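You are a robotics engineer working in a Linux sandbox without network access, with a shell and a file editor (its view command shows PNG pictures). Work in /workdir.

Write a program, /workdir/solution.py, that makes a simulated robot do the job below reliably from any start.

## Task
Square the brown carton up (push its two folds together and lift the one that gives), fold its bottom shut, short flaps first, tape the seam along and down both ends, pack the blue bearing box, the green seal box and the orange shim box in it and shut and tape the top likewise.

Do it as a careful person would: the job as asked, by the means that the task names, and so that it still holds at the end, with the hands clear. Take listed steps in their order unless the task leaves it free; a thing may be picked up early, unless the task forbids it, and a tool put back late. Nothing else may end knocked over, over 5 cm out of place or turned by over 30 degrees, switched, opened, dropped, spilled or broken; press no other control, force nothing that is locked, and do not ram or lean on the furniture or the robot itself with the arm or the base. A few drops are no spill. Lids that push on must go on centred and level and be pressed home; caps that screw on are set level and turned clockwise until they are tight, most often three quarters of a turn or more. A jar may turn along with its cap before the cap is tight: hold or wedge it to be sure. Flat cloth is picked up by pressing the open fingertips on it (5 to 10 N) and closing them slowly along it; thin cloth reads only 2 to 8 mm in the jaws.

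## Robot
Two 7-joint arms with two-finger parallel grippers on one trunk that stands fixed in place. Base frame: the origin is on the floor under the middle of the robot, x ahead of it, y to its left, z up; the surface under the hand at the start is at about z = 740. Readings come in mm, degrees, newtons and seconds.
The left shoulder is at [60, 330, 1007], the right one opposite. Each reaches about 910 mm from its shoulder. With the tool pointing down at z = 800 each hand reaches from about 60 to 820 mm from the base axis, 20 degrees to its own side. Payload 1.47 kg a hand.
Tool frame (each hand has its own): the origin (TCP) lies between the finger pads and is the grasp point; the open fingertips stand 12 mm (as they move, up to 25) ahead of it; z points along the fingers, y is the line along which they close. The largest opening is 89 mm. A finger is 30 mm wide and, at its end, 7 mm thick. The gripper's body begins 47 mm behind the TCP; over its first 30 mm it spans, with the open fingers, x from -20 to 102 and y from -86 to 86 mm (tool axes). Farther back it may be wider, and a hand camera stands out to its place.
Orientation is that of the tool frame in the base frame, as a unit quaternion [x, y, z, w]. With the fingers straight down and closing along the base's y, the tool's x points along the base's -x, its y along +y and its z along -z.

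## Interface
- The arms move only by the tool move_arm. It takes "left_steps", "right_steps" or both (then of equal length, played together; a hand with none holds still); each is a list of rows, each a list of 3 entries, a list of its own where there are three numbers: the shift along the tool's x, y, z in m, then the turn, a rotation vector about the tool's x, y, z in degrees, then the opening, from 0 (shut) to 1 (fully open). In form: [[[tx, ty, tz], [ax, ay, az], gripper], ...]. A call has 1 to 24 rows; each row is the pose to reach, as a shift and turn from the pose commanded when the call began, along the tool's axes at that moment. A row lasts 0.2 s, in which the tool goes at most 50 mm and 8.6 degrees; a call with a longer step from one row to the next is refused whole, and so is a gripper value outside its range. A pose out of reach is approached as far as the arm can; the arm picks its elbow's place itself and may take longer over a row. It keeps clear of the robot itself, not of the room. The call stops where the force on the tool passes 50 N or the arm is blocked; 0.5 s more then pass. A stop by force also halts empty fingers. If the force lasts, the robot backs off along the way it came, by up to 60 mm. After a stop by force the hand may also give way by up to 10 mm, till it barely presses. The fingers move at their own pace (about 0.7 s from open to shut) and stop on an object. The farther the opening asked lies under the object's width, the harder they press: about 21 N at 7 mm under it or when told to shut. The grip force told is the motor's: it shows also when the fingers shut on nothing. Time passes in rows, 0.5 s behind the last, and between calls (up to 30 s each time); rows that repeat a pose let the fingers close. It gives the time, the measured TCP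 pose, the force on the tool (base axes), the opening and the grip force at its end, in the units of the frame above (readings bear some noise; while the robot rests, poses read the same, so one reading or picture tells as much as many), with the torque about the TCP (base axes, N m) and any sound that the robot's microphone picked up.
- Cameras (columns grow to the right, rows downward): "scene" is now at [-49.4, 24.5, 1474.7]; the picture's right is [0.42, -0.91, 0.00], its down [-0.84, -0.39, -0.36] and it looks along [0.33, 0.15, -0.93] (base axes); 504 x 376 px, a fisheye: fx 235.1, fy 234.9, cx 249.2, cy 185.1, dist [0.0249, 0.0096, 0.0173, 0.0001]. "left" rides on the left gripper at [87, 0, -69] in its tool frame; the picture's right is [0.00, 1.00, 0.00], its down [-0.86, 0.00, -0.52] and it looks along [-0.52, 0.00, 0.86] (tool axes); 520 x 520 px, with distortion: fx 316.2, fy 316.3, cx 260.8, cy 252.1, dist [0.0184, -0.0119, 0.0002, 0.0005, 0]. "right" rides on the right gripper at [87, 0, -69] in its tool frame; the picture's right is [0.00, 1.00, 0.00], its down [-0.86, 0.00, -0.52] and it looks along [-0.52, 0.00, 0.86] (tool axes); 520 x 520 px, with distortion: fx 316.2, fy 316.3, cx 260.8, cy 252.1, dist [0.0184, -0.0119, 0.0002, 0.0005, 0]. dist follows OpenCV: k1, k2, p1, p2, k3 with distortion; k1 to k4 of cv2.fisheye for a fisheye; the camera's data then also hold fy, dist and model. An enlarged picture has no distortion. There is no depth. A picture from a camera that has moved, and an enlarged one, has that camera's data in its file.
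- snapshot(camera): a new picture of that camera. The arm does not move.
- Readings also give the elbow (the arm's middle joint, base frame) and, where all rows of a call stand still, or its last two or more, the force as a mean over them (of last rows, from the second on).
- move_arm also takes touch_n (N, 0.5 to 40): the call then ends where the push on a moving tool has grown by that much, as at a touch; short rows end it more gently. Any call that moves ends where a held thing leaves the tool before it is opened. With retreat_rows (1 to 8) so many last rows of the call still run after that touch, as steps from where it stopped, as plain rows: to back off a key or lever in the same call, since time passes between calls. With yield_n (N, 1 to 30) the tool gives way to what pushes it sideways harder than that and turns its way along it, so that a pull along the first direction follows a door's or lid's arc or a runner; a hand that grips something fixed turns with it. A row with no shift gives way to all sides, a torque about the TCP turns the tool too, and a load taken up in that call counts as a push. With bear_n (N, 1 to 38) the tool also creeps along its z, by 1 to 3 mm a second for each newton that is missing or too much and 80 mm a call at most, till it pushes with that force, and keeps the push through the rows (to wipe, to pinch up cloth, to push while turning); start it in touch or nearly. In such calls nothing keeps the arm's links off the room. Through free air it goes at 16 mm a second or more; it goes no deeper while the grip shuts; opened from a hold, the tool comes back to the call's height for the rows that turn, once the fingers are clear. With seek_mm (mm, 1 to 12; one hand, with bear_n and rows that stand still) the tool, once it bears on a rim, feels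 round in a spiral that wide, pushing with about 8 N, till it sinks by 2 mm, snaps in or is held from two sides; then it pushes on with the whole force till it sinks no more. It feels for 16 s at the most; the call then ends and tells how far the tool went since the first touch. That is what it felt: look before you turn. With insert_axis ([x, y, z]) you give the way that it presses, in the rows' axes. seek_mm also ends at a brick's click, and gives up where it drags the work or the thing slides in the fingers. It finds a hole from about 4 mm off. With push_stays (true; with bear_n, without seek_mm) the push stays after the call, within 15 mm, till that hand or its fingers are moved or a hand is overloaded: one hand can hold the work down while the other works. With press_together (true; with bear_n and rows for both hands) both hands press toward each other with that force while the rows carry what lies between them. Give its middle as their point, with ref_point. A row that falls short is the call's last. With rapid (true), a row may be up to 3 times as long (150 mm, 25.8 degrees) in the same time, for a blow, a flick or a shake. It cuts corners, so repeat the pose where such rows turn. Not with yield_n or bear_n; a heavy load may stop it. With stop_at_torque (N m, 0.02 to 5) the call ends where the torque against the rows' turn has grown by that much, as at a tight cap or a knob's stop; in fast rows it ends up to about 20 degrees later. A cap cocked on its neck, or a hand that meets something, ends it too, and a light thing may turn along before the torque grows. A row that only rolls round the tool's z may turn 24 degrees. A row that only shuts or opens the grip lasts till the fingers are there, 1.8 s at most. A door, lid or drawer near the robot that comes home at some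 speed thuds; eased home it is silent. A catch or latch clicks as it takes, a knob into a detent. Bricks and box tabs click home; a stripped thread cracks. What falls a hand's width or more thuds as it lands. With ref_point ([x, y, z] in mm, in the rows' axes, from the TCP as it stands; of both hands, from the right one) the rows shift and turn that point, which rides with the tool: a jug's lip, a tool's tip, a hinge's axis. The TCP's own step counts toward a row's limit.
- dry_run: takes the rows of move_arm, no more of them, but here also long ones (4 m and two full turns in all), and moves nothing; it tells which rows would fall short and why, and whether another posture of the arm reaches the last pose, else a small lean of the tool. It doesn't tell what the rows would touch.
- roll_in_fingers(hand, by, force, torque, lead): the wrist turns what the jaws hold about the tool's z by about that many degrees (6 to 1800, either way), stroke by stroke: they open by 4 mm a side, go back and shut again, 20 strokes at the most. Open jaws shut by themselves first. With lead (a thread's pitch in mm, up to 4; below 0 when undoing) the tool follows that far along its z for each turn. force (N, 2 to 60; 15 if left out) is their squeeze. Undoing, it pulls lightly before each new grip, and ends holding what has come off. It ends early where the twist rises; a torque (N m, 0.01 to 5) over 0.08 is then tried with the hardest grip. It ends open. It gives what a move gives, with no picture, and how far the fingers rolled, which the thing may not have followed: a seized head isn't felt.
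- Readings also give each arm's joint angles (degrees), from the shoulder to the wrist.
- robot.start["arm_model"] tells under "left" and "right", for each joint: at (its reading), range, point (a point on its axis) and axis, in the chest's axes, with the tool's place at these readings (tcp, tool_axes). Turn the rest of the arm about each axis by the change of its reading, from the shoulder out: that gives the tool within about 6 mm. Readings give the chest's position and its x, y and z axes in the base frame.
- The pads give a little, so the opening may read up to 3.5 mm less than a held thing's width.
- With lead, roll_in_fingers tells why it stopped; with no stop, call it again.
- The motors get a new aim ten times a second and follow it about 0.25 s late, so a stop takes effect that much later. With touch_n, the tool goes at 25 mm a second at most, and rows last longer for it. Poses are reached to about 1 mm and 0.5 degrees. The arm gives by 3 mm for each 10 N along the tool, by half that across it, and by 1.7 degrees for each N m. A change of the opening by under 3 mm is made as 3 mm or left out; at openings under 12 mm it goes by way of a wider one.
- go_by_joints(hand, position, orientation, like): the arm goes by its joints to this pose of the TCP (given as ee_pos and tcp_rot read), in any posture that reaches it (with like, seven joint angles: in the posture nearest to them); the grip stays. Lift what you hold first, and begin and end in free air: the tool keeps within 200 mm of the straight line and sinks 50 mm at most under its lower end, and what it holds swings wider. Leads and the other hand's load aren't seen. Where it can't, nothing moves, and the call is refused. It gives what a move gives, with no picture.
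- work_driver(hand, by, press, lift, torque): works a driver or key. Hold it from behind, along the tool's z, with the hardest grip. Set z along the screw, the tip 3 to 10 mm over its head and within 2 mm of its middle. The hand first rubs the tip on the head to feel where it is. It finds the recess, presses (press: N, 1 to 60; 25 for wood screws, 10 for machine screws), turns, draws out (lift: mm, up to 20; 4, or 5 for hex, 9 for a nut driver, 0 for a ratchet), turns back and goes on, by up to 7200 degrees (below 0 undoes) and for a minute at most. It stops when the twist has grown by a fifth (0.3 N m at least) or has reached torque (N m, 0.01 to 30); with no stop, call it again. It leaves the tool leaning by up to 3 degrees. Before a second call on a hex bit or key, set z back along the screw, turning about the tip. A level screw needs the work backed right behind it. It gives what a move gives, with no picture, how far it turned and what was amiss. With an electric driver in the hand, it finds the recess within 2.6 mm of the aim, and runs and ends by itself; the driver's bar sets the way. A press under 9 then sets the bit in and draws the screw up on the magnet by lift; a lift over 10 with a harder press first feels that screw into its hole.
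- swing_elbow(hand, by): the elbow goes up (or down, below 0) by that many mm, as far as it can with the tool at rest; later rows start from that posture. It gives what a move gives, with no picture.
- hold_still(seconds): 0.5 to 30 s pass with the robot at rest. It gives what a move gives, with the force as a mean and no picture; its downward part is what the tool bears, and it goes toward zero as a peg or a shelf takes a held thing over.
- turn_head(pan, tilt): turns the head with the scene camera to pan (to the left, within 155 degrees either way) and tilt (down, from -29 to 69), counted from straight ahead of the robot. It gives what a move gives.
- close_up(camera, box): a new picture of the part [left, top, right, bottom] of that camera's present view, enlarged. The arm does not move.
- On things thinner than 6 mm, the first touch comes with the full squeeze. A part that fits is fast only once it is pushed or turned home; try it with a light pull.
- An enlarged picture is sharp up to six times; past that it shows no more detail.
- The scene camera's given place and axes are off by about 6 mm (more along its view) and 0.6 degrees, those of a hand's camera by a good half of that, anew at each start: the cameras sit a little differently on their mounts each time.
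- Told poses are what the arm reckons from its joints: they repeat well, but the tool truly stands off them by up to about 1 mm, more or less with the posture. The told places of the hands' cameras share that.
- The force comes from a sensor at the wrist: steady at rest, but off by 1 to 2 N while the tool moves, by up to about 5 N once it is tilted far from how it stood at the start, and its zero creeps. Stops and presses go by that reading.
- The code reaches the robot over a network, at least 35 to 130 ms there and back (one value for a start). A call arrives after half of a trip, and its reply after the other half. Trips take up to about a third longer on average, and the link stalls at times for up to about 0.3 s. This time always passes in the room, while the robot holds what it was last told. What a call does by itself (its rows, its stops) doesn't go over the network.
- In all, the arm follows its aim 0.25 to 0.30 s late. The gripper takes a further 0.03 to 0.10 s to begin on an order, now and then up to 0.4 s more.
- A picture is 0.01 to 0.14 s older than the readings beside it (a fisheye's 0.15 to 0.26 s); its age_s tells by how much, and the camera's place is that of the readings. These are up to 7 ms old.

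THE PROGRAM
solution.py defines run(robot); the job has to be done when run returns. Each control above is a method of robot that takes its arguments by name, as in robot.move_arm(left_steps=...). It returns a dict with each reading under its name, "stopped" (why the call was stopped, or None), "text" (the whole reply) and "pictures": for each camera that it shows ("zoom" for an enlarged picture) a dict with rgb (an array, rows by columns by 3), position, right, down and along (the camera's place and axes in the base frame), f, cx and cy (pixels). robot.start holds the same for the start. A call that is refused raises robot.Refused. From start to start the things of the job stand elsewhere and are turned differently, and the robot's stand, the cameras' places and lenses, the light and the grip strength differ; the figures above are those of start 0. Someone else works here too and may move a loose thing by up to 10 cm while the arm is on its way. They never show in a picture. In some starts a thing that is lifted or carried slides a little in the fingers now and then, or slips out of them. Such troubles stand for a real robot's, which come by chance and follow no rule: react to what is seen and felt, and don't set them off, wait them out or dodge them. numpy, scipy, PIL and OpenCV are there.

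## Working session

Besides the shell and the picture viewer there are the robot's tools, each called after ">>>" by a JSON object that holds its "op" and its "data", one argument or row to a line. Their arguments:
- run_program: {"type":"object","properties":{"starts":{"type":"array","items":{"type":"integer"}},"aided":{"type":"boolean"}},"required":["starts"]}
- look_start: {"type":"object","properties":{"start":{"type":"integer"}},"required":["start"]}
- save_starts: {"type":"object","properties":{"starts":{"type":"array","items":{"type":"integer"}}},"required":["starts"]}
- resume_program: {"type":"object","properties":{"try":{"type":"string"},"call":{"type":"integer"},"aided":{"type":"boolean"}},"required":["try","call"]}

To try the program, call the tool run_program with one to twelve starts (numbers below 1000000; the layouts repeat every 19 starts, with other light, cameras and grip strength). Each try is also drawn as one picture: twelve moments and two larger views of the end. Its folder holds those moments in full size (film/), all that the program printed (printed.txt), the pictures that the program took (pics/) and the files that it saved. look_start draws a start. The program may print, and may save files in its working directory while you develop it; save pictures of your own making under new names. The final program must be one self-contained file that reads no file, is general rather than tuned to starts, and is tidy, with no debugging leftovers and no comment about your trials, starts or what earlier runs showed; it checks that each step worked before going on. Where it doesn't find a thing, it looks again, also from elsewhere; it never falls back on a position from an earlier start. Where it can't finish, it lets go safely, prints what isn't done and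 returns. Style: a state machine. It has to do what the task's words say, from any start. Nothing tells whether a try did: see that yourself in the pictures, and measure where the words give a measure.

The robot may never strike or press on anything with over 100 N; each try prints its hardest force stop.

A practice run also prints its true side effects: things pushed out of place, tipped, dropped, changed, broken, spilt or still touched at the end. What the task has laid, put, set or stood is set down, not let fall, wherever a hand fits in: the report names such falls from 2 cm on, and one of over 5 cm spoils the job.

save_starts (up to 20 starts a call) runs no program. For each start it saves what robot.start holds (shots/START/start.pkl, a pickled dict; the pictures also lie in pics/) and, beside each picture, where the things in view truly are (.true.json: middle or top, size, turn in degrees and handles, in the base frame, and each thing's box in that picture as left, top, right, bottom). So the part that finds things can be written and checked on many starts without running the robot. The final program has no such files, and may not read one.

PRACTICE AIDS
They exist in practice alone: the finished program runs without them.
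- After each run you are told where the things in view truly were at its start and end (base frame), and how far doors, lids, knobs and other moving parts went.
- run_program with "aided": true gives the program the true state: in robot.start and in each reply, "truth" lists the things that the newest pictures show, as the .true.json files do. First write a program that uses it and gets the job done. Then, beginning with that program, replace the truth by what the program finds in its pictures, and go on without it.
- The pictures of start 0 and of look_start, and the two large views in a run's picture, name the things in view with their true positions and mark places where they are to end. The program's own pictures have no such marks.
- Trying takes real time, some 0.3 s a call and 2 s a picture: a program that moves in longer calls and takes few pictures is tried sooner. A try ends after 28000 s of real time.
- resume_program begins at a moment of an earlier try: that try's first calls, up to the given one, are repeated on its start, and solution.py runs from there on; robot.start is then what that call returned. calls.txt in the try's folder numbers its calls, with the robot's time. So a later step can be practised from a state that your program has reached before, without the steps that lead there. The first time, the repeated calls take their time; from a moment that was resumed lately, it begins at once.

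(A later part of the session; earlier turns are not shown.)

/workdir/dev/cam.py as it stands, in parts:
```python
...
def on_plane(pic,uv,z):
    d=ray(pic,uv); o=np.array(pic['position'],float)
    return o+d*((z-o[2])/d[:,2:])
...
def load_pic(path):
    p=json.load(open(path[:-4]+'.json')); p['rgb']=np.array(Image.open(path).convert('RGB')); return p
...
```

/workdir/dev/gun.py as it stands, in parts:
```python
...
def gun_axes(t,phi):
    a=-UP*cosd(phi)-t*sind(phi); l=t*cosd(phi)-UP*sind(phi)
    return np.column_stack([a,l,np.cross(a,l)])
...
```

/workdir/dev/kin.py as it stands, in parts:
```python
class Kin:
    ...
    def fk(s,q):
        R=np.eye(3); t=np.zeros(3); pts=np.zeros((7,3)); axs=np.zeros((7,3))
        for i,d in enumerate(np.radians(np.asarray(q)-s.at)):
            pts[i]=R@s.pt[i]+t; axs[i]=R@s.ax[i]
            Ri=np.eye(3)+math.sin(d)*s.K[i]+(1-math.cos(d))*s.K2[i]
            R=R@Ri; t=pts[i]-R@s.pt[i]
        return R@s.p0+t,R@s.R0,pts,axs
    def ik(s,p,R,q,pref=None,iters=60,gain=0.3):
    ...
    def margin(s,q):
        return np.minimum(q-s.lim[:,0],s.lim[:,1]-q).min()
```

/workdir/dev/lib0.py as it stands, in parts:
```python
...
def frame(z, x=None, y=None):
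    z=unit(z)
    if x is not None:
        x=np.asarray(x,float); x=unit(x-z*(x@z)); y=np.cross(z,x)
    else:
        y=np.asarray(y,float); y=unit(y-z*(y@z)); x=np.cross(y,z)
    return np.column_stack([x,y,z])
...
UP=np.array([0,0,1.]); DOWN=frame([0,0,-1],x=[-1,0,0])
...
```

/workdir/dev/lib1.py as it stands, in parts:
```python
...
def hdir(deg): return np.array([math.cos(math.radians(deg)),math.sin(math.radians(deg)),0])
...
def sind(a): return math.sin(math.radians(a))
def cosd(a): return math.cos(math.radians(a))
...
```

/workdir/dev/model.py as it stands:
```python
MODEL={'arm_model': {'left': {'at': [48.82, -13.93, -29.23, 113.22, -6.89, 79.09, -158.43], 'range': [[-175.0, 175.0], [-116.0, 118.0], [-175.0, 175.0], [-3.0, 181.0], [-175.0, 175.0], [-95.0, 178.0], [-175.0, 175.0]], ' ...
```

View /workdir/start0/pics/000_scene.png

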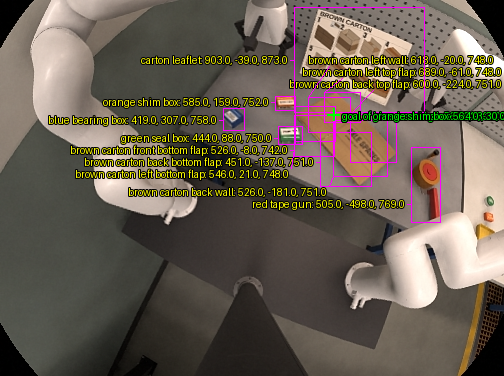

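```bash
cd /workdir; cat dev/lay.py dev/film.py dev/last.sh dev/tile.py dev/e1.py dev/e3.py dev/t.py; python3 dev/lay.py; ls runs/026_start14 runs/026_start14/*; cat shots/14/pics/*scene*.true.json | head -c 3500
```

```text
import json,glob,numpy as np,pickle
def layout(i):
    T={}
    for f in sorted(glob.glob(f'/workdir/shots/{i}/pics/*.true.json')):
        for t in json.load(open(f))['things']: T[t['name']]=t
    return T
if __name__=='__main__':
  for i in range(19):
    T=layout(i); st=pickle.load(open(f'/workdir/shots/{i}/start.pkl','rb'))
    f=lambda n:(lambda t:'%4d,%4d,%4d'%(t['centre'][0],t['centre'][1],t['yaw']) if t else '   -,   -,   -')(T.get(n))
    print('%2d'%i,'c',f('brown carton'),'|leaf',f('carton leaflet'),'|gun',f('red tape gun'),'|b',f('blue bearing box'),'|g',f('green seal box'),'|o',f('orange shim box'),np.round(st['left_elbow'][:2]))
import sys,glob
from PIL import Image, ImageDraw
d=sorted(glob.glob('/workdir/runs/*'))[-1]
a,b=int(sys.argv[1]),int(sys.argv[2])
fs=sorted(glob.glob(d+'/film/*'))[a:b]
box=tuple(int(x) for x in sys.argv[3].split(',')) if len(sys.argv)>3 else (120,40,520,340)
w,h=box[2]-box[0],box[3]-box[1]; k=480/w
cols=min(3,len(fs)); W=Image.new('RGB',(480*cols,int(h*k)*((len(fs)+cols-1)//cols)))
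for i,f in enumerate(fs):
    m=Image.open(f).crop(box).resize((480,int(h*k)),Image.LANCZOS); ImageDraw.Draw(m).text((2,2),f.split('/')[-1],fill='yellow'); W.paste(m,(480*(i%cols),int(h*k)*(i//cols)))
W.save('/tmp/t.png')
#!/bin/bash
d=$(ls -d /workdir/runs/* | tail -1); echo $d; cut -c1-${1:-230} $d/printed.txt
f=$(ls $d/pics/*.png | grep -v 000_ | grep -v _scene | grep -E "${3:-png}"); [ -n "$f" ] && python3 /workdir/dev/tile.py $f -c ${2:-3}
import sys, glob
from PIL import Image, ImageDraw
def tile(files,out,cols=3,size=None):
    ims=[Image.open(f).convert('RGB') for f in files]
    if size: ims=[i.resize((int(i.width*size/max(i.size)),int(i.height*size/max(i.size))),Image.LANCZOS) for i in ims]
    w=max(i.width for i in ims);h=max(i.height for i in ims)
    cols=min(cols,len(ims)); rows=(len(ims)+cols-1)//cols
    W=Image.new('RGB',(w*cols,h*rows))
    for k,(i,f) in enumerate(zip(ims,files)):
        W.paste(i,(w*(k%cols),h*(k//cols)))
        d=ImageDraw.Draw(W); d.rectangle([w*(k%cols),h*(k//cols),w*(k%cols)+110,h*(k//cols)+12],fill='black'); d.text((w*(k%cols)+2,h*(k//cols)),f.split('/')[-1][:-4],fill='yellow')
    W.save(out)
if __name__=='__main__':
    import argparse
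    a=argparse.ArgumentParser(); a.add_argument('files',nargs='+'); a.add_argument('-c',type=int,default=3); a.add_argument('-s',type=int); a.add_argument('-o',default='/tmp/t.png')
    a=a.parse_args(); tile(a.files,a.o,a.c,a.s)
def run(robot):
    b=Bot(robot)
    b.call('turn_head',pan=0,tilt=50)
    g=np.array([505,-498,769.]); gx=np.array([np.cos(np.radians(15)),np.sin(np.radians(15)),0]); gy=np.cross(UP,gx)
    nose=g+gx*130
    p,R=cam_pose(g,[0,0,-1],330,gy)
    r=b.move(right=[(p,R)])
    print(r['text'], r['pictures'].keys())
    b.snap('right')
    p,R=cam_pose(nose,[0,0,-1],200,gy)
    r=b.move(right=[(p,R)])
    b.snap('right',box=[160,150,360,350])
    for d in [gy*0.8-UP, -gy*0.8-UP]:
        p,R=cam_pose(nose,d,200,gy)
        r=b.move(right=[(p,R)])
        b.snap('right',box=[160,150,360,350])
    p,R=cam_pose([900,-39,873],[1,0,-0.45],330,[0,1,0])
    b.snap('scene',box=[200,80,270,150])
    b.snap('scene',box=[250,80,320,150])
def gridview(pic,o,a,bb,ra,rb,s=0.5,name=None,step=20):
    A=np.arange(ra[0],ra[1],s); B=np.arange(rb[0],rb[1],s)
    X,Y=np.meshgrid(A,B)
    uv=project(pic,o+X.reshape(-1,1)*a+Y.reshape(-1,1)*bb).astype(np.float32)
    im=cv2.remap(pic['rgb'],uv[:,0].reshape(X.shape),uv[:,1].reshape(X.shape),cv2.INTER_CUBIC)
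    ov=im.copy()
    for x in range(-400,400,step):
        if ra[0]<=x<ra[1]: cv2.line(ov,(int((x-ra[0])/s),0),(int((x-ra[0])/s),2000),(0,255,255) if x else (255,0,0),1); cv2.putText(im,str(x),(int((x-ra[0])/s)-8,10),0,0.3,(255,255,0)); cv2.putText(ov,str(x),(int((x-ra[0])/s)-8,10),0,0.3,(255,255,0))
        if rb[0]<=x<rb[1]: cv2.line(ov,(0,int((x-rb[0])/s)),(2000,int((x-rb[0])/s)),(0,255,255) if x else (255,0,0),1); cv2.putText(im,str(x),(0,int((x-rb[0])/s)),0,0.3,(255,255,0)); cv2.putText(ov,str(x),(0,int((x-rb[0])/s)),0,0.3,(255,255,0))
    im=cv2.addWeighted(im,0.75,ov,0.25,0)
    if name: Image.fromarray(im).save(name+'.png')
    return im
def run(robot):
    b=Dev(robot); b.quiet=True
    b.call('turn_head',pan=0,tilt=50)
    pic=b.snap('scene'); cam=np.array(pic['position'])
    p=np.array([520,-30,900.]); d=unit(p-cam)
    b.move(left=[(np.array([400,280,1050.]),)])
    z=np.array([0,1,0.]); z=unit(z-d*(z@d))
    for nm,R,gs in(('yz',frame(z,x=d),(1,0.5,0)),('xz',frame(z,y=-d),(0,))):
        b.goto('right',p,R)
        for g in gs:
            b.move(right=[(None,None,g)],hold=4)
            pp,RR=b.meas('right')
            c=project(pic,pp-RR[:,2]*90)[0]
            zp=b.snap('scene',box=[int(c[0]-52),int(c[1]-52),int(c[0]+52),int(c[1]+52)])
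            gridview(zp,pp,RR[:,2],RR[:,1] if nm=='yz' else RR[:,0],(-240,40),(-120,120),name=f'g_{nm}{g}')
    b.move(right=[(np.array([500,-250,1000.]),None,1)])
    g=np.array([534,-492,769.]); gx=hdir(1); gy=np.cross(UP,gx)
    nose=g+gx*135-gy*45
    for i,(t,d,dist,r,half) in enumerate([(nose,-UP,200,-gy,60),(nose,gx*0.3-gy*0.8-UP,170,gy+gx,60),(nose,-gy*1.0-UP*0.7,170,gx,70),(nose,gx*0.3+gy*0.8-UP,170,gy-gx,70),(g,-UP,330,-gy,160)]):
        try:
            zp=b.look('right',t,d,dist,r,half)
            if i==0: gridview(zp,g+UP*25,gx,-gy,(90,170),(10,80),s=0.13,name='g_nose',step=10)
            if i==4: gridview(zp,g+UP*12,gx,-gy,(-170,170),(-80,80),s=0.5,name='g_gun')
        except robot.Refused as e: print(i,e)
exec(''.join(open(f).read() for f in 'lib0.py cam.py'.split()))
W=[]
for i in range(19):
    pic=load_pic(f'../shots/{i}/pics/000_scene.png')
    im=topview(pic,740,150,1150,-750,650,4.0).copy()
    for x in range(200,1150,100): cv2.line(im,(0,int((1150-x)/4)),(8,int((1150-x)/4)),(255,255,0))
    cv2.circle(im,(int((650+60)/4),int((1150-500)/4)),34,(0,255,0)); cv2.putText(im,str(i),(15,20),0,0.6,(255,255,0),2)
    W.append(im)
W.append(W[0]*0)
Image.fromarray(np.vstack([np.hstack(W[i:i+5]) for i in range(0,20,5)])).save('/tmp/t.png')
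 0 c  600, -51,-120 |leaf  903, -39, -87 |gun  505,-498,  15 |b  419, 307,-114 |g  444,  88, 119 |o  585, 159, -59 [ 62. 367.]
 1 c  505,  18,-107 |leaf    -,   -,   - |gun  583,-304,  20 |b  410, 292,  84 |g  500, 332,-115 |o  577, 206, 119 [ -4. 447.]
 2 c  496, -37,-109 |leaf  767, -61, -93 |gun  597,-416,  -2 |b  374, 179, 140 |g  487, 236,-167 |o  544, 140, 170 [ 15. 357.]
 3 c  564,   4, -98 |leaf    -,   -,   - |gun  512,-388,  34 |b  443, 229, -41 |g  569, 328,-156 |o  713, 203,-141 [ 17. 416.]
 4 c  544,  38, -91 |leaf    -,   -,   - |gun  542,-341,   6 |b  386, 246, -25 |g  575, 293,  99 |o  679, 225,-179 [ -9. 410.]
 5 c  556, -81, -66 |leaf    -,   -,   - |gun  620,-419, -11 |b  531,  98, 171 |g  635, 176, 133 |o  438, 214,  21 [  7. 361.]
 6 c  603, -71, -89 |leaf    -,   -,   - |gun  624,-440,  30 |b  460, 271,-137 |g  624, 149, 150 |o  592, 276, 139 [ 18. 352.]
 7 c  505, -75, -80 |leaf    -,   -,   - |gun    -,   -,   - |b  554, 125,   9 |g  646, 228,  81 |o  693, 128,  15 [ 71. 361.]
 8 c  628,   0,-109 |leaf    -,   -,   - |gun  642,-345,  -4 |b  638, 174,   8 |g  739, 250,  32 |o  563, 217,  98 [ 32. 402.]
 9 c  456, -63, -10 |leaf    -,   -,   - |gun  571,-485,  -1 |b  387, 248,-105 |g  553, 281,  39 |o  668, 219,  30 [ -1. 364.]
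10 c    -,   -,   - |leaf    -,   -,   - |gun  564,-451,  10 |b  468, 260, -16 |g  560, 262,  -2 |o  446, 172,-180 [ -3. 366.]
11 c  541, -38,-111 |leaf    -,   -,   - |gun    -,   -,   - |b  706, 132,-129 |g  577, 288,-122 |o  529, 139, 140 [ 13. 359.]
12 c  534, -51, -95 |leaf    -,   -,   - |gun  617,-420, -11 |b  511, 130,  89 |g  433, 217,  10 |o  718, 233,   6 [ 20. 354.]
13 c  370, -40, -67 |leaf    -,   -,   - |gun  440,-404,   5 |b  626, 182,   3 |g  427, 187, -26 |o  548,  94,  20 [ 33. 368.]
14 c  520, -17, -88 |leaf  822, -24, -75 |gun  534,-492,   1 |b  411, 273,  81 |g  598, 271,  84 |o  378, 175, 175 [ 57. 366.]
15 c  377, -39, -58 |leaf  725,-113, -90 |gun    -,   -,   - |b  345, 159,-159 |g  335, 287, -83 |o  518, 276, -87 [-31. 357.]
16 c  569, -44,-105 |leaf    -,   -,   - |gun  571,-428,  35 |b  480, 201, -86 |g  657, 290,  38 |o  753, 139, -90 [ 23. 353.]
17 c  602, -97, -73 |leaf    -,   -,   - |gun  628,-457,   0 |b  409,  40,  16 |g  515, 238,-113 |o  510, 135,-170 [ 34. 368.]
18 c  441, -46, -80 |leaf    -,   -,   - |gun    -,   -,   - |b  606, 235, 142 |g  475, 188, -46 |o  737, 124,-136 [ 75. 339.]
runs/026_start14/calls.txt
runs/026_start14/film.png
runs/026_start14/printed.txt
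runs/026_start14/solution.py

runs/026_start14:
calls.txt
film
film.png
pics
printed.txt
solution.py

runs/026_start14/film:
00_174s.png
01_185s.png
02_185s.png
03_195s.png
04_208s.png
05_221s.png
06_221s.png
07_225s.png
08_240s.png
09_254s.png
10_254s.png
11_266s.png

runs/026_start14/pics:
145_left.json
145_left.png
146_scene.json
146_scene.png
155_zoom.json
155_zoom.png
156_left.json
156_left.png
166_zoom.json
166_zoom.png
168_zoom.json
168_zoom.png
{"time_s": 0.0, "things": [{"name": "brown carton", "centre": [520.0, -17.0, 742.0], "size": [220.0, 96.0, 4.0], "yaw": -88.0, "tilt": 0, "foot_top_z": [740.0, 743.0]}, {"name": "blue bearing box", "centre": [411.0, 273.0, 758.0], "size": [56.0, 56.0, 36.0], "yaw": 81.0, "tilt": 0, "foot_top_z": [740.0, 776.0], "box": [264, 151, 286, 174]}, {"name": "brown carton inside", "top": [478.0, -19.0, 818.0], "size": [208.0, 138.0], "yaw": -88.0}, {"name": "green seal box", "centre": [598.0, 271.0, 750.0], "size": [75.0, 58.0, 20.0], "yaw": 84.0, "tilt": 0, "foot_top_z": [740.0, 760.0], "box": [289, 125, 311, 146]}, {"name": "orange shim box", "centre": [378.0, 175.0, 752.0], "size": [70.0, 48.0, 24.0], "yaw": 175.0, "tilt": 0, "foot_top_z": [740.0, 764.0], "box": [280, 172, 303, 195]}, {"name": "brown carton back wall", "centre": [526.0, -167.0, 751.0], "moves": "turns", "axis": [-1.0, -0.04, 0.0], "pivot": [530.0, -277.0, 749.0], "now": 178.0, "shut_open": [90.0, 0.0], "box": [354, 182, 410, 235]}, {"name": "brown carton back top flap", "centre": [612.0, -164.0, 751.0], "handles": [[642.0, -162.0, 751.0]], "moves": "turns", "axis": [-0.04, 1.0, 0.0], "pivot": [574.0, -165.0, 751.0], "now": 0.0, "shut_open": [90.0, 0.0], "box": [365, 169, 413, 212]}, {"name": "brown carton back bottom flap", "centre": [440.0, -171.0, 751.0], "handles":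 [[411.0, -207.0, 751.0]], "moves": "turns", "axis": [0.04, -1.0, 0.0], "pivot": [478.0, -169.0, 751.0], "now": 0.0, "shut_open": [90.0, 0.0], "box": [347, 200, 403, 252]}, {"name": "brown carton front top flap", "centre": [606.0, -14.0, 742.0], "handles": [[636.0, -13.0, 742.0]], "moves": "turns", "axis": [0.04, -1.0, 0.0], "pivot": [568.0, -15.0, 742.0], "now": 0.0, "shut_open": [90.0, 0.0]}, {"name": "brown carton left wall", "centre": [518.0, 18.0, 748.0], "moves": "turns", "axis": [-1.0, -0.04, 0.0], "pivot": [521.0, -57.0, 749.0], "now": 2.0, "shut_open": [90.0, 0.0], "box": [322, 164, 365, 201]}, {"name": "brown carton front bottom flap", "centre": [433.0, -21.0, 742.0], "handles": [[402.0, 14.0, 742.0]], "moves": "turns", "axis": [-0.04, 1.0, 0.0], "pivot": [472.0, -19.0, 742.0], "now": 0.0, "shut_open": [90.0, 0.0], "box": [312, 194, 364, 229]}, {"name": "brown carton left top flap", "centre": [601.0, 21.0, 748.0], "handles": [[630.0, 22.0, 748.0]], "moves": "turns", "axis": [-0.04, 1.0, -0.03], "pivot": [562.0, 20.0, 748.0], "now": 0.0, "shut_open": [90.0, 0.0], "box": [333, 152, 370, 182]}, {"name": "brown carton left bottom flap", "centre": [436.0, 14.0, 748.0], "handles": [[407.0, -11.0, 749.0]], "moves": "turns", "axis": [0.04, -1.0, 0.03], "pivot": [474.0, 16.0, 748.0], "now": 0.0, "shut_open": [90.0, 0.0], "box": [314, 180, 356, 216]}, {"name": "carton leaflet", "centre": [822.0, -24.0, 873.0], "size": [420.0, 193.0, 265.0], "yaw": -75.0, "tilt": 0, "foot_top_z": [740.0, 1005.0], "box": [326, 69, 452, 176]}, {"name": "red tape gun", "centre": [534.0, -492.0, 769.0], "size": [307.0, 125.0, 58.0], "yaw": 1.0, "tilt": 0, "foot_top_z": [740.0, 798.0], "handles": [[441.0, -512.0, 769.0]], "box": [428, 221, 469, 290]}]}
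```

View /workdir/runs/026_start14/film.png

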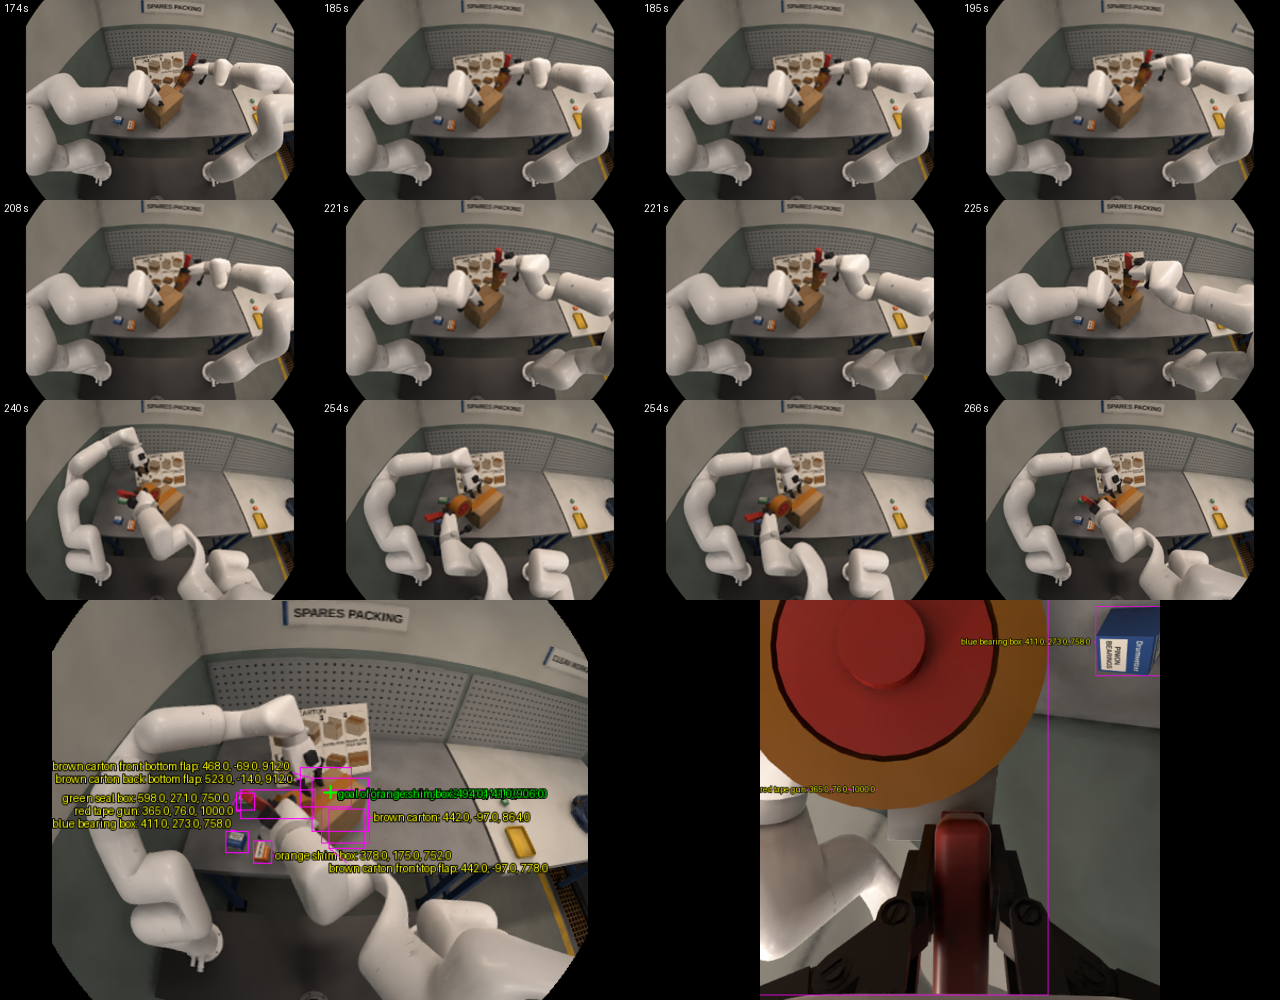

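```bash
cd /workdir; cut -c1-220 runs/026_start14/printed.txt; sed -n '/^def run/,$p' runs/026_start14/solution.py; echo ------; sed -n '/^def run/,$p' runs/025_start14/solution.py; cut -c1-200 runs/025_start14/printed.txt; ls runs/003_start0/pics runs/004_start14/ runs/005_start14
```

```text
  gun off [ 3.  1. -2.] psi 0.0 spin 0.6 [1.0, -0.6, 5.3] [-0.14, 0.05, -0.02] 22.0
2 227.5 let go [0.6, 0.2, -0.5] [1.2, -0.4, 5.4]   bB=90 fB=90 lB=91 lw=89 rB=92 c=([437, -94, 864], -44.0, 90)
3 231.3 away [-0.9, 0.3, 0.0] [0.9, -0.4, 4.9]   
  left [-7. 45. 43. 53. -5. 98. 74.] [298.0, 321.8, 1185.0]
  right [ 27. -22.   9. 139.  59.   7. 110.] [0.0, -350.8, 1298.1]
      heard: rip, rip, rip
      heard: rip, rip
5 (100, 9, 40) [97.3 10.6] [-1.4  4.4]   c=([437, -93, 864], -44.0, 90)
      heard: rip
6 (110, 10, 55) [109.4   9.3] [-1.3  2.1]   
  left [-7. 45. 43. 53. -5. 98. 74.] [298.0, 321.8, 1185.9]
  right [-15. -72.  82. 140.  39.  11. 156.] [-193.9, -209.0, 1103.0]
8 248.9 hold [-4.3, 2.8, 18.5] [1.0, -0.5, 2.3]   c=([437, -94, 864], -44.0, 90)
  left [-14.  32.  51.  94.   1.  70.  79.] [245.8, 335.1, 1239.0]
  right [-15. -72.  82. 140.  39.  11. 156.] [-193.9, -209.0, 1103.0]
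11 (122, -6, 60) [126.9 -10.1] [ 2.1 -2.8]   
      right hand out of reach, approached as far as the arm can: row 2 (row 2: the arm would meet the robot's body; short by 5.0 mm and 0.0 degrees)
12 (118, -12, 60) [126.9 -10.1] [ 1.9 -2.8]   
      right hand out of reach, approached as far as the arm can: row 1 (row 1: the arm would meet the robot's body; short by 5.0 mm and 0.0 degrees)
13 (118, -60, 60) [126.9 -10.1] [ 2.  -2.7]   
  left [-14.  32.  51.  94.   1.  70.  79.] [245.8, 335.1, 1239.0]
  right [-14. -72.  85. 140.  19.  10. 174.] [-197.0, -211.9, 1101.1]
  gun off [ 2.  1. -4.] psi -2.0 spin 0.9 [-1.2, 1.7, -2.7] [0.41, 0.65, 0.01] 22.0
      heard: rip
14 (121, -60, 52) [124.8 -61. ] [ 4.  -3.6]   c=([438, -94, 864], -44.0, 90)
15 (121, -60, 46) [123.8 -61.3] [ 3.3 -4.2]   
      heard: snap
16 (121, -60, 40) [124.2 -59.5] [ 5.2 -2.2]   c=([438, -95, 864], -44.0, 90)
17 (121, -60, 34) [127.2 -57.1] [7.6 0.7]   c=([440, -96, 864], -44.0, 90)
18 (121, -60, 28) [131.5 -54.9] [11.   4.7]   bT=2 c=([442, -97, 864], -44.0, 90)
20 (150, -60, 28) [147.3 -59. ] [-0.8 -3.6]   
  gun off [ 3.  2. -4.] psi -1.8 spin 2.0 [0.7, -0.4, -3.6] [0.18, 0.31, 0.04] 22.4
def run(robot):
    b=Dev(robot); b.quiet=True; b.holding=True
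    t=hdir(136); C=np.array([490,-39,914.]); regrip(b); go=taper(b,C,t); s=np.cross(-UP,t)
    b.P['right'],b.R['right']=gun_pose(C-t*22+UP*15,t,10)
    b.sync('right')
    b.move(left=[(b.P['left']+UP*15,)],step=3,hold=3); say(b,'let go')
    R=frame(lean(-s,25),x=s); park=on_face(C+s*170,UP,R,0.55,90)
    b.move(left=[(b.P['left']+UP*50,),park]); say(b,'away'); joints(b)
    go((40,9,15),(100,9,40),step=6,hold=2)
    go((110,10,55),step=4,astep=3,hold=2); joints(b)
    b.move(left=[on_face(C+s*40+t*20,UP,R,0.55,30)]); b.move(left=[on_face(C+s*40+t*20,UP,R,0.55,-6)],step=4,hold=2); say(b,'hold'); joints(b)
    b.snap('scene',box=[180,105,320,245]); b.snap('left')
    go((120,8,57),(124,2,60),(122,-6,60),step=3,hold=2)
    go((118,-12,60),step=3,hold=2)
    go((118,-60,60),step=5,hold=2); joints(b); gunstate(b)
    for phi in(52,46,40,34,28):
        go((121,-60,phi),astep=2,hold=2)
    b.snap('scene',box=[180,105,320,245])
    go((150,-60,28),step=4,hold=2); gunstate(b)
    b.snap('scene',box=[180,105,320,245])
------
def run(robot):
    b=Dev(robot); b.quiet=True; b.holding=True
    t=hdir(136); C=np.array([490,-40,914.]); regrip(b); go=taper(b,C,t)
    for x in(-121.5,-120,-118.5,-117,-115.5,-114):
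        go((-132,-55,-10),step=10,hold=2)
        go((x,-55,-10),step=3,hold=3)
        if go((x,-20,-10),step=5,hold=2): break
        go((-132,-20,-10),step=10)
    print([k for k in b.last if "ft_" not in k and "ht_" not in k]); go((x,-2,-10),step=5,hold=2)
    go((-119,8,-5),(-115,14,0),(-105,14,5),step=3,hold=2)
    go((-100,9,10),step=3,hold=2)
    go((-60,9,10),(-20,9,10),step=5,hold=2); gunstate(b)
    b.snap('scene',box=[215,105,325,215]);b.snap('left')
  gun off [ 3.  1. -2.] psi -0.0 spin 1.4 [0.4, -0.1, -3.5] [-0.04, 0.18, 0.0] 22.0
2 (-132, -55, -10) [-132.2  -53.8] [-0.9 -3.9]   bB=90 fB=90 lB=91 lw=89 rB=92 c=([437, -94, 864], -44.0, 90)
3 (-121.5, -55, -10) [-125.6  -54.8] [-2.8 -3.2]   
4 (-121.5, -20, -10) [-124.8  -20.5] [-3.2 -3.8]   
5 (-132, -20, -10) [-131.   -19.5] [-0.4 -3.6]   
6 (-132, -55, -10) [-131.6  -54.2] [-0.2 -3.8]   
7 (-120, -55, -10) [-124.4  -54.6] [-3.6 -3.5]   
8 (-120, -20, -10) [-124.3  -20.4] [-3.  -4.2]   
9 (-132, -20, -10) [-131.   -19.7] [-0.6 -4. ]   
10 (-132, -55, -10) [-131.7  -54.9] [-0.2 -3.9]   
11 (-118.5, -55, -10) [-124.2  -54.6] [-4.  -4.1]   
12 (-118.5, -20, -10) [-123.6  -20. ] [-4. -4.]   
13 (-132, -20, -10) [-131.  -20.] [-0.7 -4. ]   
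14 (-132, -55, -10) [-131.2  -54.3] [-0.7 -3.7]   
15 (-117, -55, -10) [-123.9  -54.6] [-4.7 -3.2]   
16 (-117, -20, -10) [-123.5  -20.3] [-4.2 -4. ]   
17 (-132, -20, -10) [-131.2  -19.6] [-0.7 -3.6]   
18 (-132, -55, -10) [-131.5  -54. ] [-0.4 -3.5]   
19 (-115.5, -55, -10) [-123.2  -54.8] [-5.1 -3.5]   
      heard: rip
20 (-115.5, -20, -10) [-123.3  -20.8] [-5. -4.]   
['stopped', 'text', 'clock', "right joints allow a turn about the tool's z of", 'chest position', 'chest axes', 'head pan, tilt', 'heard', 'truth', 'pictures']
      heard: rip
21 (-115.5, -2, -10) [-122.9   -2.7] [-4.7 -4.2]   c=([437, -93, 864], -44.0, 90)
23 (-105, 14, 5) [-104.1   15.6] [-1.1  0. ]   c=([437, -94, 864], -44.0, 90)
      heard: rip
24 (-100, 9, 10) [-102.2   15.1] [-1.4  6.3]   
      heard: rip, rip
25 (-20, 9, 10) [-22.  15.] [-1.4  5.5]   c=([437, -93, 864], -44.0, 90)
  gun off [ 3.  1. -3.] psi 0.1 spin 0.6 [1.1, -0.9, 5.5] [-0.13, 0.08, 0.02] 22.0
runs/003_start0/pics:
000_left.json
000_left.png
000_right.json
000_right.png
000_scene.json
000_scene.png
003_right.json
003_right.png
005_zoom.json
005_zoom.png
008_zoom.json
008_zoom.png
010_zoom.json
010_zoom.png
011_zoom.json
011_zoom.png
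012_zoom.json
012_zoom.png

runs/004_start14/:
calls.txt
film
film.png
pics
printed.txt
solution.py

runs/005_start14:
calls.txt
film
film.png
pics
printed.txt
solution.py
```

```bash
cd /workdir; ls runs/004_start14/pics runs/005_start14/pics runs/002_start0/pics runs/006_start14 runs/006_start14/pics runs/007_start14; ls runs/*/g_*.png; python3 dev/tile.py runs/003_start0/pics/0{03_right,05_zoom,08_zoom,10_zoom,11_zoom,12_zoom}.png -c 3 -s 480
```

```text
runs/002_start0/pics:
000_left.json
000_left.png
000_right.json
000_right.png
000_scene.json
000_scene.png
003_scene.json
003_scene.png
004_zoom.json
004_zoom.png
005_right.json
005_right.png
006_zoom.json
006_zoom.png

runs/004_start14/pics:
000_left.json
000_left.png
000_right.json
000_right.png
000_scene.json
000_scene.png
010_zoom.json
010_zoom.png
022_zoom.json
022_zoom.png
023_left.json
023_left.png
024_right.json
024_right.png

runs/005_start14/pics:
000_left.json
000_left.png
000_right.json
000_right.png
000_scene.json
000_scene.png
011_scene.json
011_scene.png
027_zoom.json
027_zoom.png
033_zoom.json
033_zoom.png
039_zoom.json
039_zoom.png
043_zoom.json
043_zoom.png

runs/006_start14:
calls.txt
film
film.png
pics
printed.txt
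solution.py

runs/006_start14/pics:
000_left.json
000_left.png
000_right.json
000_right.png
000_scene.json
000_scene.png
006_right.json
006_right.png
007_zoom.json
007_zoom.png
012_right.json
012_right.png
013_zoom.json
013_zoom.png
019_left.json
019_left.png
020_zoom.json
020_zoom.png
025_left.json
025_left.png
026_zoom.json
026_zoom.png

runs/007_start14:
calls.txt
film
film.png
pics
printed.txt
solution.py
runs/009_start14/g_gun.png
runs/009_start14/g_nose.png
runs/009_start14/g_xz0.png
runs/009_start14/g_yz0.5.png
runs/009_start14/g_yz0.png
runs/009_start14/g_yz1.png
```

View /tmp/t.png

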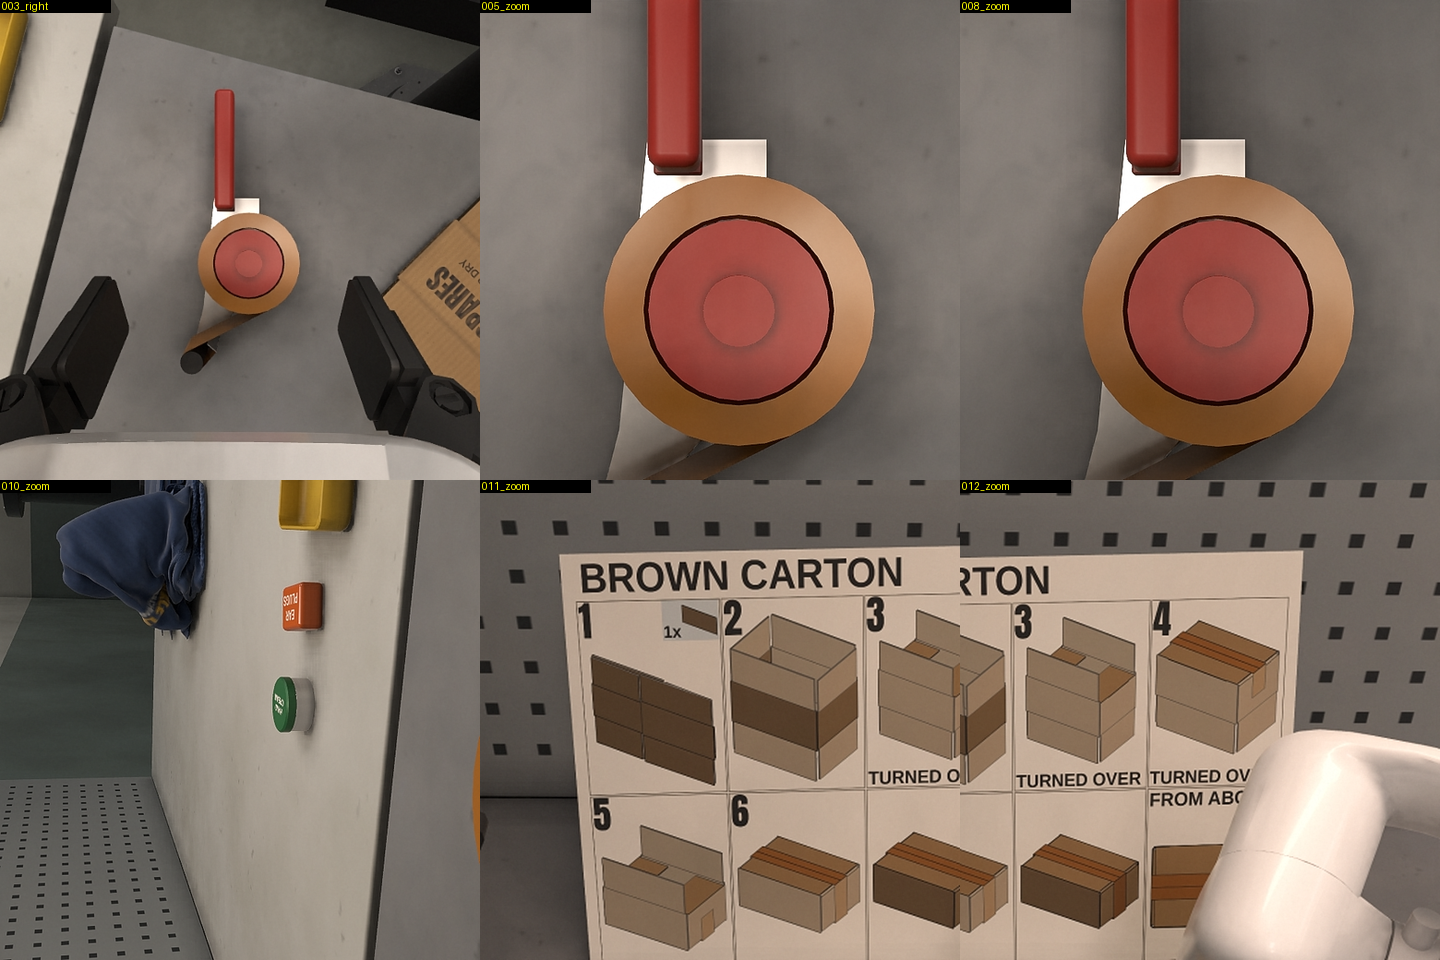

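```bash
cd /workdir; python3 dev/tile.py runs/009_start14/g_{yz1,yz0.5,xz0,gun,nose}.png -c 3
```

```text
(no output)
```

View /tmp/t.png

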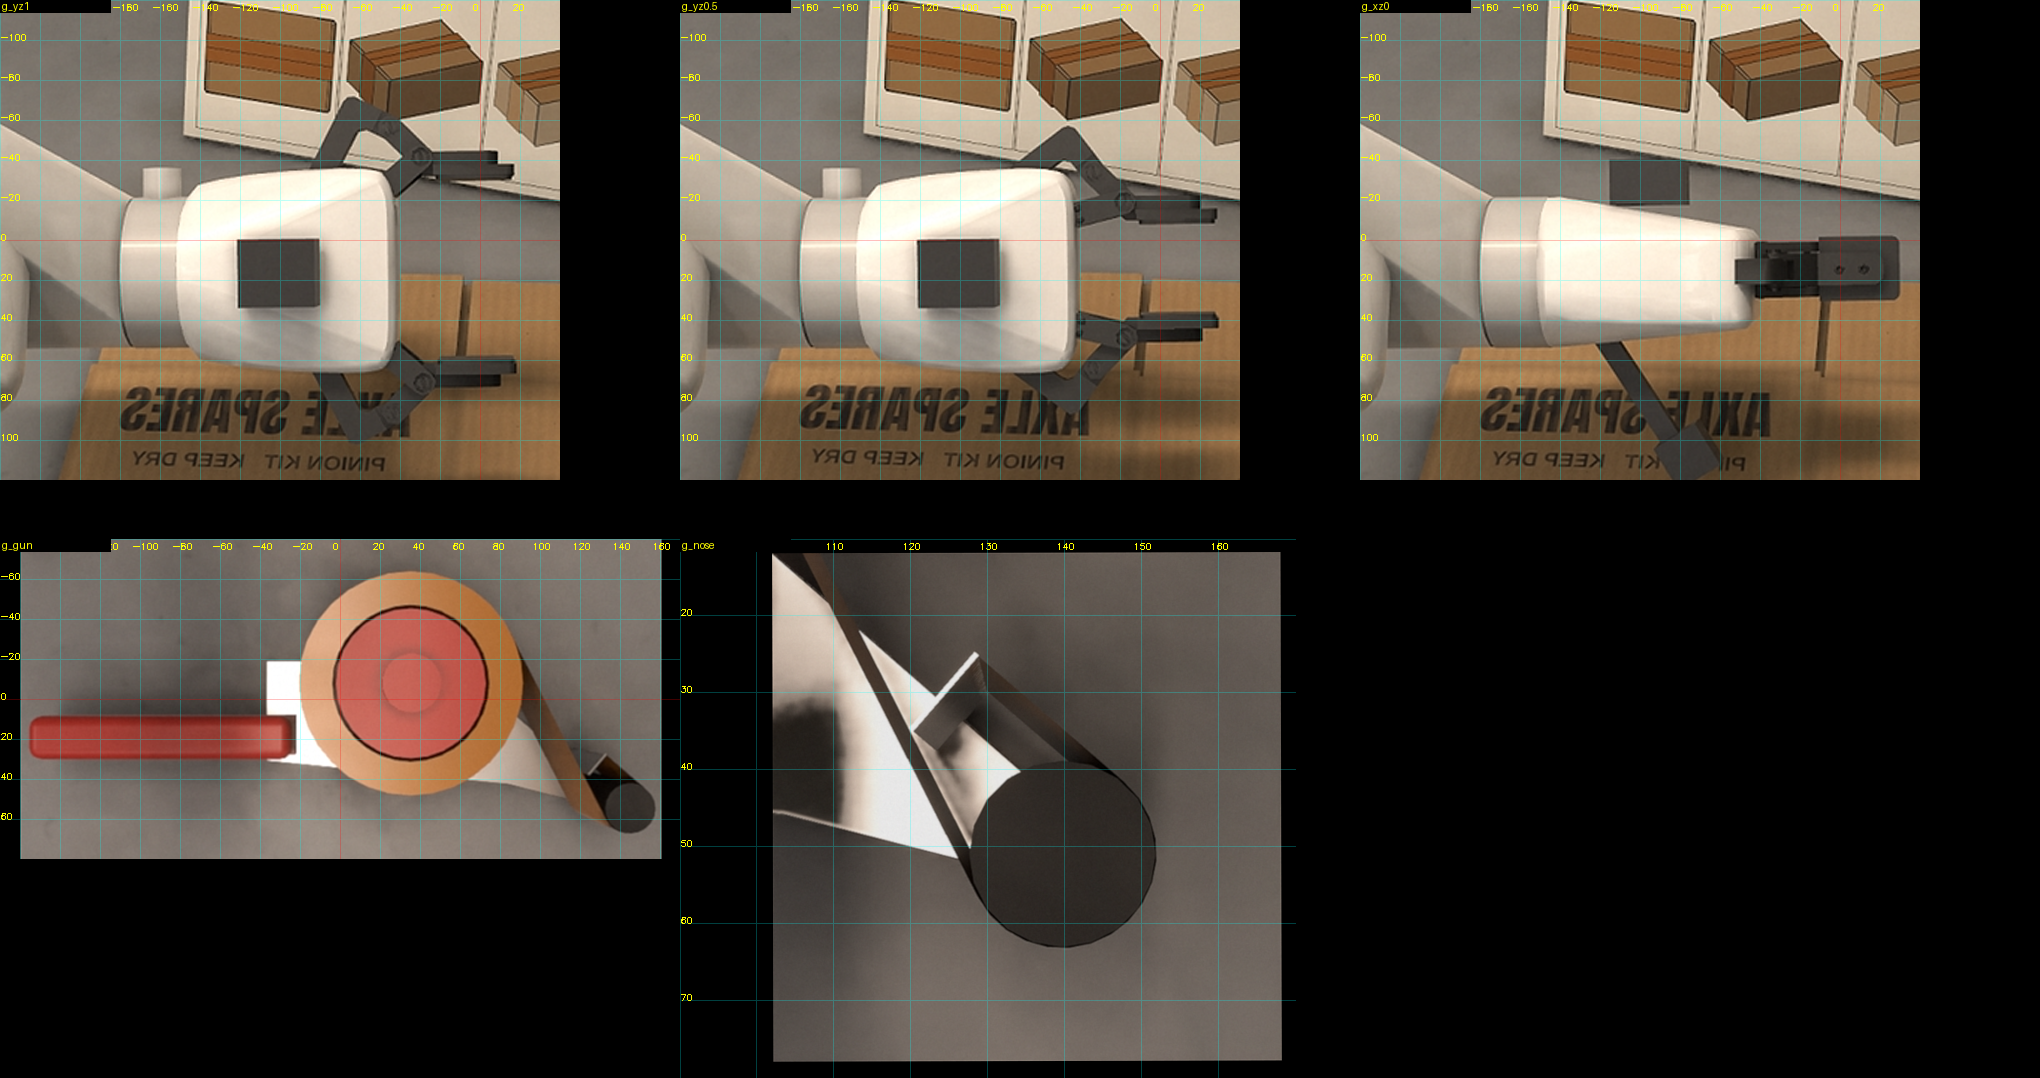

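```bash
cd /workdir/dev; cat > t.py <<'E'
exec(''.join(open(f).read() for f in 'lib0.py kin.py cam.py model.py lib1.py gun.py'.split()))
pic=load_pic('../start0/pics/000_scene.png')
print(on_plane(pic,[[250,290],[234,290],[266,288],[362,283],[172,208]],740))
import itertools
K=Kin(MODEL,'right')
def stroke(C,az,psi,cam,phi0=-10,phi1=52):
    t=hdir(az); GR=frame([sind(psi),0,cosd(psi)],x=[cam,0,0]); GP=np.array([-45-141,-33,0.])-GR[:,2]*5
    seq=[(-150,-55,phi0),(-125,-55,phi0),(-125,0,phi0),(-113,12,0),(-60,12,5),(0,12,10),(50,12,20),(113,12,45),(125,0,phi1),(125,-60,phi1),(125,-60,38),(160,-60,38)]
    out=[]
    for a,b in zip(seq,seq[1:]):
        for f in (0,.33,.67):
            x,z,phi=np.array(a)*(1-f)+np.array(b)*f; A=gun_axes(t,phi)
            out.append((C+t*x+UP*z+A@GP,A@GR))
    return out
def segd(a,b,c):
    d=b-a; u=np.clip((c-a)@d/(d@d),0,1); return np.linalg.norm(a+u*d-c)
def test(C,az,psi,cam):
    P=stroke(C,az,psi,cam); res=[]
    for q5,q6 in((0,-35),(90,40),(-90,40),(150,40),(-150,40),(0,40)):
      for q7 in(-100,100):
        i0=len(P)//2; q=np.array([30,-10,0,130,q5,q6,q7],float)
        q,e=K.ik(*P[i0],q); 
        if e>1: continue
        pref=q.copy(); pref[2]=0
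        q,e=K.ik(*P[i0],q,pref)
        qs=[q]
        ok=True
        for p,R in P[i0+1:]:
            q,e=K.ik(p,R,qs[-1],iters=20); qs.append(q); ok&=e<2
        for p,R in P[i0-1::-1]:
            q,e=K.ik(p,R,qs[0],iters=20); qs.insert(0,q); ok&=e<2
        if not ok: continue
        qs=np.array(qs); pts=[K.fk(q)[2] for q in qs]
        mast=min(segd(p[3][:2],p[4][:2],np.array([30,0])) for p in pts)
        lb=min(np.linalg.norm(p[4][:2]-[60,330]) for p in pts)
        res.append((np.abs(qs[:,5]).min(),min(K.margin(q) for q in qs),mast,lb,qs[0],qs[-1]))
    return res
if __name__=='__main__':
  for cx,cy in((485,0),):
    for az in(70,80,90,100,110,120,150,165,180):
        for psi in(0,20):
            seen=set()
            for cam in(1,-1):
                for r in test(np.array([cx,cy,914.]),az,psi,cam):
                    key=(cam,tuple(np.round(r[4][4:]/25)))
                    if key in seen or r[0]<15: continue
                    seen.add(key); print(cx,cy,az,psi,cam,np.round(r[:4]),r[4].astype(int),r[5].astype(int))
E
time python3 t.py
```

```text
[[ -97.3    -0.59  740.  ]
 [-118.12   42.99  740.  ]
 [ -71.64  -41.97  740.  ]
 [  56.08 -328.52  740.  ]
 [  25.27  344.71  740.  ]]
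485 0 70 0 1 [ 76.  15. 168. 260.] [ 46 -30  12 166 -95  76 -32] [  59   59   15   54 -103   93 -105]
485 0 70 0 1 [111.   0. 176. 260.] [-44  99  89 173 163 147 -98] [  37   93   97   58  171  115 -132]
485 0 70 0 -1 [ 25.   1.  18. 260.] [ -17 -113  103  167   70   24   44] [ -86 -101   68   57   28   61   39]
485 0 70 0 -1 [ 79.  15. 166. 260.] [ 52 -29   6 166 -96  79 147] [ 62  59  10  54 -98  91  74]
485 0 80 0 1 [ 62.  12. 161. 233.] [  44  -35   -3  169 -119   64  -29] [  61   46   12   75 -102   86  -97]
485 0 80 0 1 [ 59.  12. 170. 233.] [  38  -35    2  168 -118   61  -28] [  57   47   18   75 -106   88  -97]
485 0 80 0 -1 [ 62.  12. 161. 233.] [  44  -35   -3  169 -119   64  150] [  61   46   12   74 -102   86   82]
485 0 90 0 1 [ 48.  15. 152. 222.] [  39  -33  -14  166 -145   53  -21] [  60   37   14   90 -107   81  -90]
485 0 90 0 -1 [ 48.  15. 152. 222.] [  39  -33  -14  166 -145   53  158] [  60   37   15   90 -107   81   89]
485 0 90 20 1 [ 19.  25. 148. 192.] [  32  -35  -17  156 -127   21  -44] [  57   44   23   72  -91   88 -106]
485 0 90 20 -1 [ 25.  24. 138. 192.] [  39  -37  -23  157 -125   25  131] [ 62  42  14  72 -86  84  73]
485 0 100 0 1 [ 38.   6. 141. 230.] [  40  -26  -24  159 -168   46   -8] [  57   28   17  104 -113   75  -85]
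485 0 100 0 -1 [ 66.  14. 109. 137.] [ 30   9 -11 162   9 -81  10] [ 71  57  10  71  69 -77 -89]
485 0 100 0 -1 [ 38.   3. 141. 230.] [  39  -26  -24  159 -168   46  171] [  57   28   18  104 -113   76   94]
485 0 110 0 -1 [ 62.  16.  98. 156.] [ 25  14 -17 154 -12 -79  16] [ 70  45  11  96  60 -77 -75]
485 0 110 0 -1 [ 63.  14.  61. 161.] [ 48  18 -42 154 -12 -80  24] [ 88  44 -11  98  69 -66 -69]
485 0 110 20 1 [26.  8. 90. 92.] [ 81 -24 -66 157   2 -36 165] [ 70  51  19  69  84 -77  76]
485 0 110 20 -1 [26. 14. 89. 92.] [ 81 -24 -66 157   3 -36 -15] [  71   51   18   69   85  -76 -103]
485 0 120 0 -1 [ 61.  17.  86. 213.] [ 20  20 -20 143 -29 -78  24] [ 69  36  13 115  50 -77 -65]
485 0 120 20 1 [ 20.  15.  80. 118.] [ 96 -36 -82 148  -5 -26 155] [ 66  37  24  96  77 -73  88]
485 0 120 20 -1 [ 20.  17.  78. 118.] [ 96 -36 -82 148  -3 -26 -25] [ 67  37  22  96  78 -72 -91]
485 0 120 20 -1 [ 20.  11.  95. 116.] [ 95 -33 -85 148 -14 -27 -15] [ 57  41  37  96  71 -79 -93]
485 0 150 0 -1 [ 65.   7. 141. 427.] [ 16  47 -25  92 -56 -83  55] [ 66  15   1 157   8 -82 -39]
485 0 150 0 -1 [ 65.   6. 133. 422.] [  3  44  -7  94 -65 -75  49] [ 44  17  24 156   8 -83 -46]
485 0 150 0 -1 [ 74.   0.  99. 483.] [-148  -57  128   90  -41  -94   67] [-39 -77  90 158  -1 -78  39]
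485 0 150 20 1 [ 30.   0. 129. 434.] [   6   40  -14   80  -89  -66 -104] [ -13  -48   77  160   -7  -38 -165]
485 0 150 20 1 [ 29.   0. 129. 434.] [  12   42  -23   80  -84  -70 -103] [ -13  -48   77  160   -7  -38 -165]
485 0 150 20 -1 [ 30.  20. 123. 424.] [  5  40 -13  80 -89 -65  75] [-10 -38  80 160   8 -38  -4]
485 0 165 0 1 [ 46.  11. 196. 502.] [ 14  31 -11  97 106  78  61] [ 32 -34  24 168 153  54  -7]
485 0 165 0 1 [ 34.  12. 215. 512.] [ 43  41 -51  99 124  95  68] [ 64 -31 -10 166 153  46 -24]
485 0 165 0 1 [ 41.  11. 203. 506.] [ 26  33 -27  97 112  84  63] [ 45 -31  10 167 153  51 -14]
485 0 165 0 -1 [ 73.   1. 225. 518.] [  4  66  -7  47 -77 -77  75] [ 36  11  12 166 -26 -87 -39]
485 0 165 0 -1 [ 49.   0. 182. 495.] [  14   30  -11   97  106   78 -118] [   2  -56   61  170  160   66 -160]
485 0 165 0 -1 [ 70.   4. 216. 513.] [ -2  66   9  48 -90 -71  74] [ 12  13  36 167 -26 -84 -44]
485 0 165 20 1 [ 15.   4. 111. 436.] [ 16  28 -12  89  84  69  77] [ 24 -44  46 158 155  22  12]
485 0 165 20 -1 [ 15.   0. 111. 435.] [  16   28  -12   89   84   68 -102] [  21  -47   49  158  152   23 -162]
485 0 180 0 1 [ 69.   5. 290. 593.] [12 44 -7 75 97 86 70] [ 24 -36   5 173 113  73   2]
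485 0 180 0 1 [ 56.   6. 292. 594.] [ 24  47 -27  75 109  94  71] [ 43 -37 -13 172 109  62  -1]
485 0 180 20 1 [ 34.   3. 223. 543.] [13 43 -6 65 77 80 83] [ 31 -56  22 173 117  41  26]
485 0 180 20 1 [ 25.   5. 223. 543.] [ 22  45 -23  65  87  87  82] [ 44 -52  10 171 118  31  19]
485 0 180 20 -1 [ 34.   0. 222. 543.] [ 13  44  -7  65  77  81 -96] [  32  -55   21  172  117   40 -153]
485 0 180 20 -1 [ 22.   7. 323. 613.] [155 -94 -69  67 -45  64 -48] [ 101  -93  -83  170 -119   24   -2]
real	0m22.381s
user	0m20.675s
sys	0m0.206s
```

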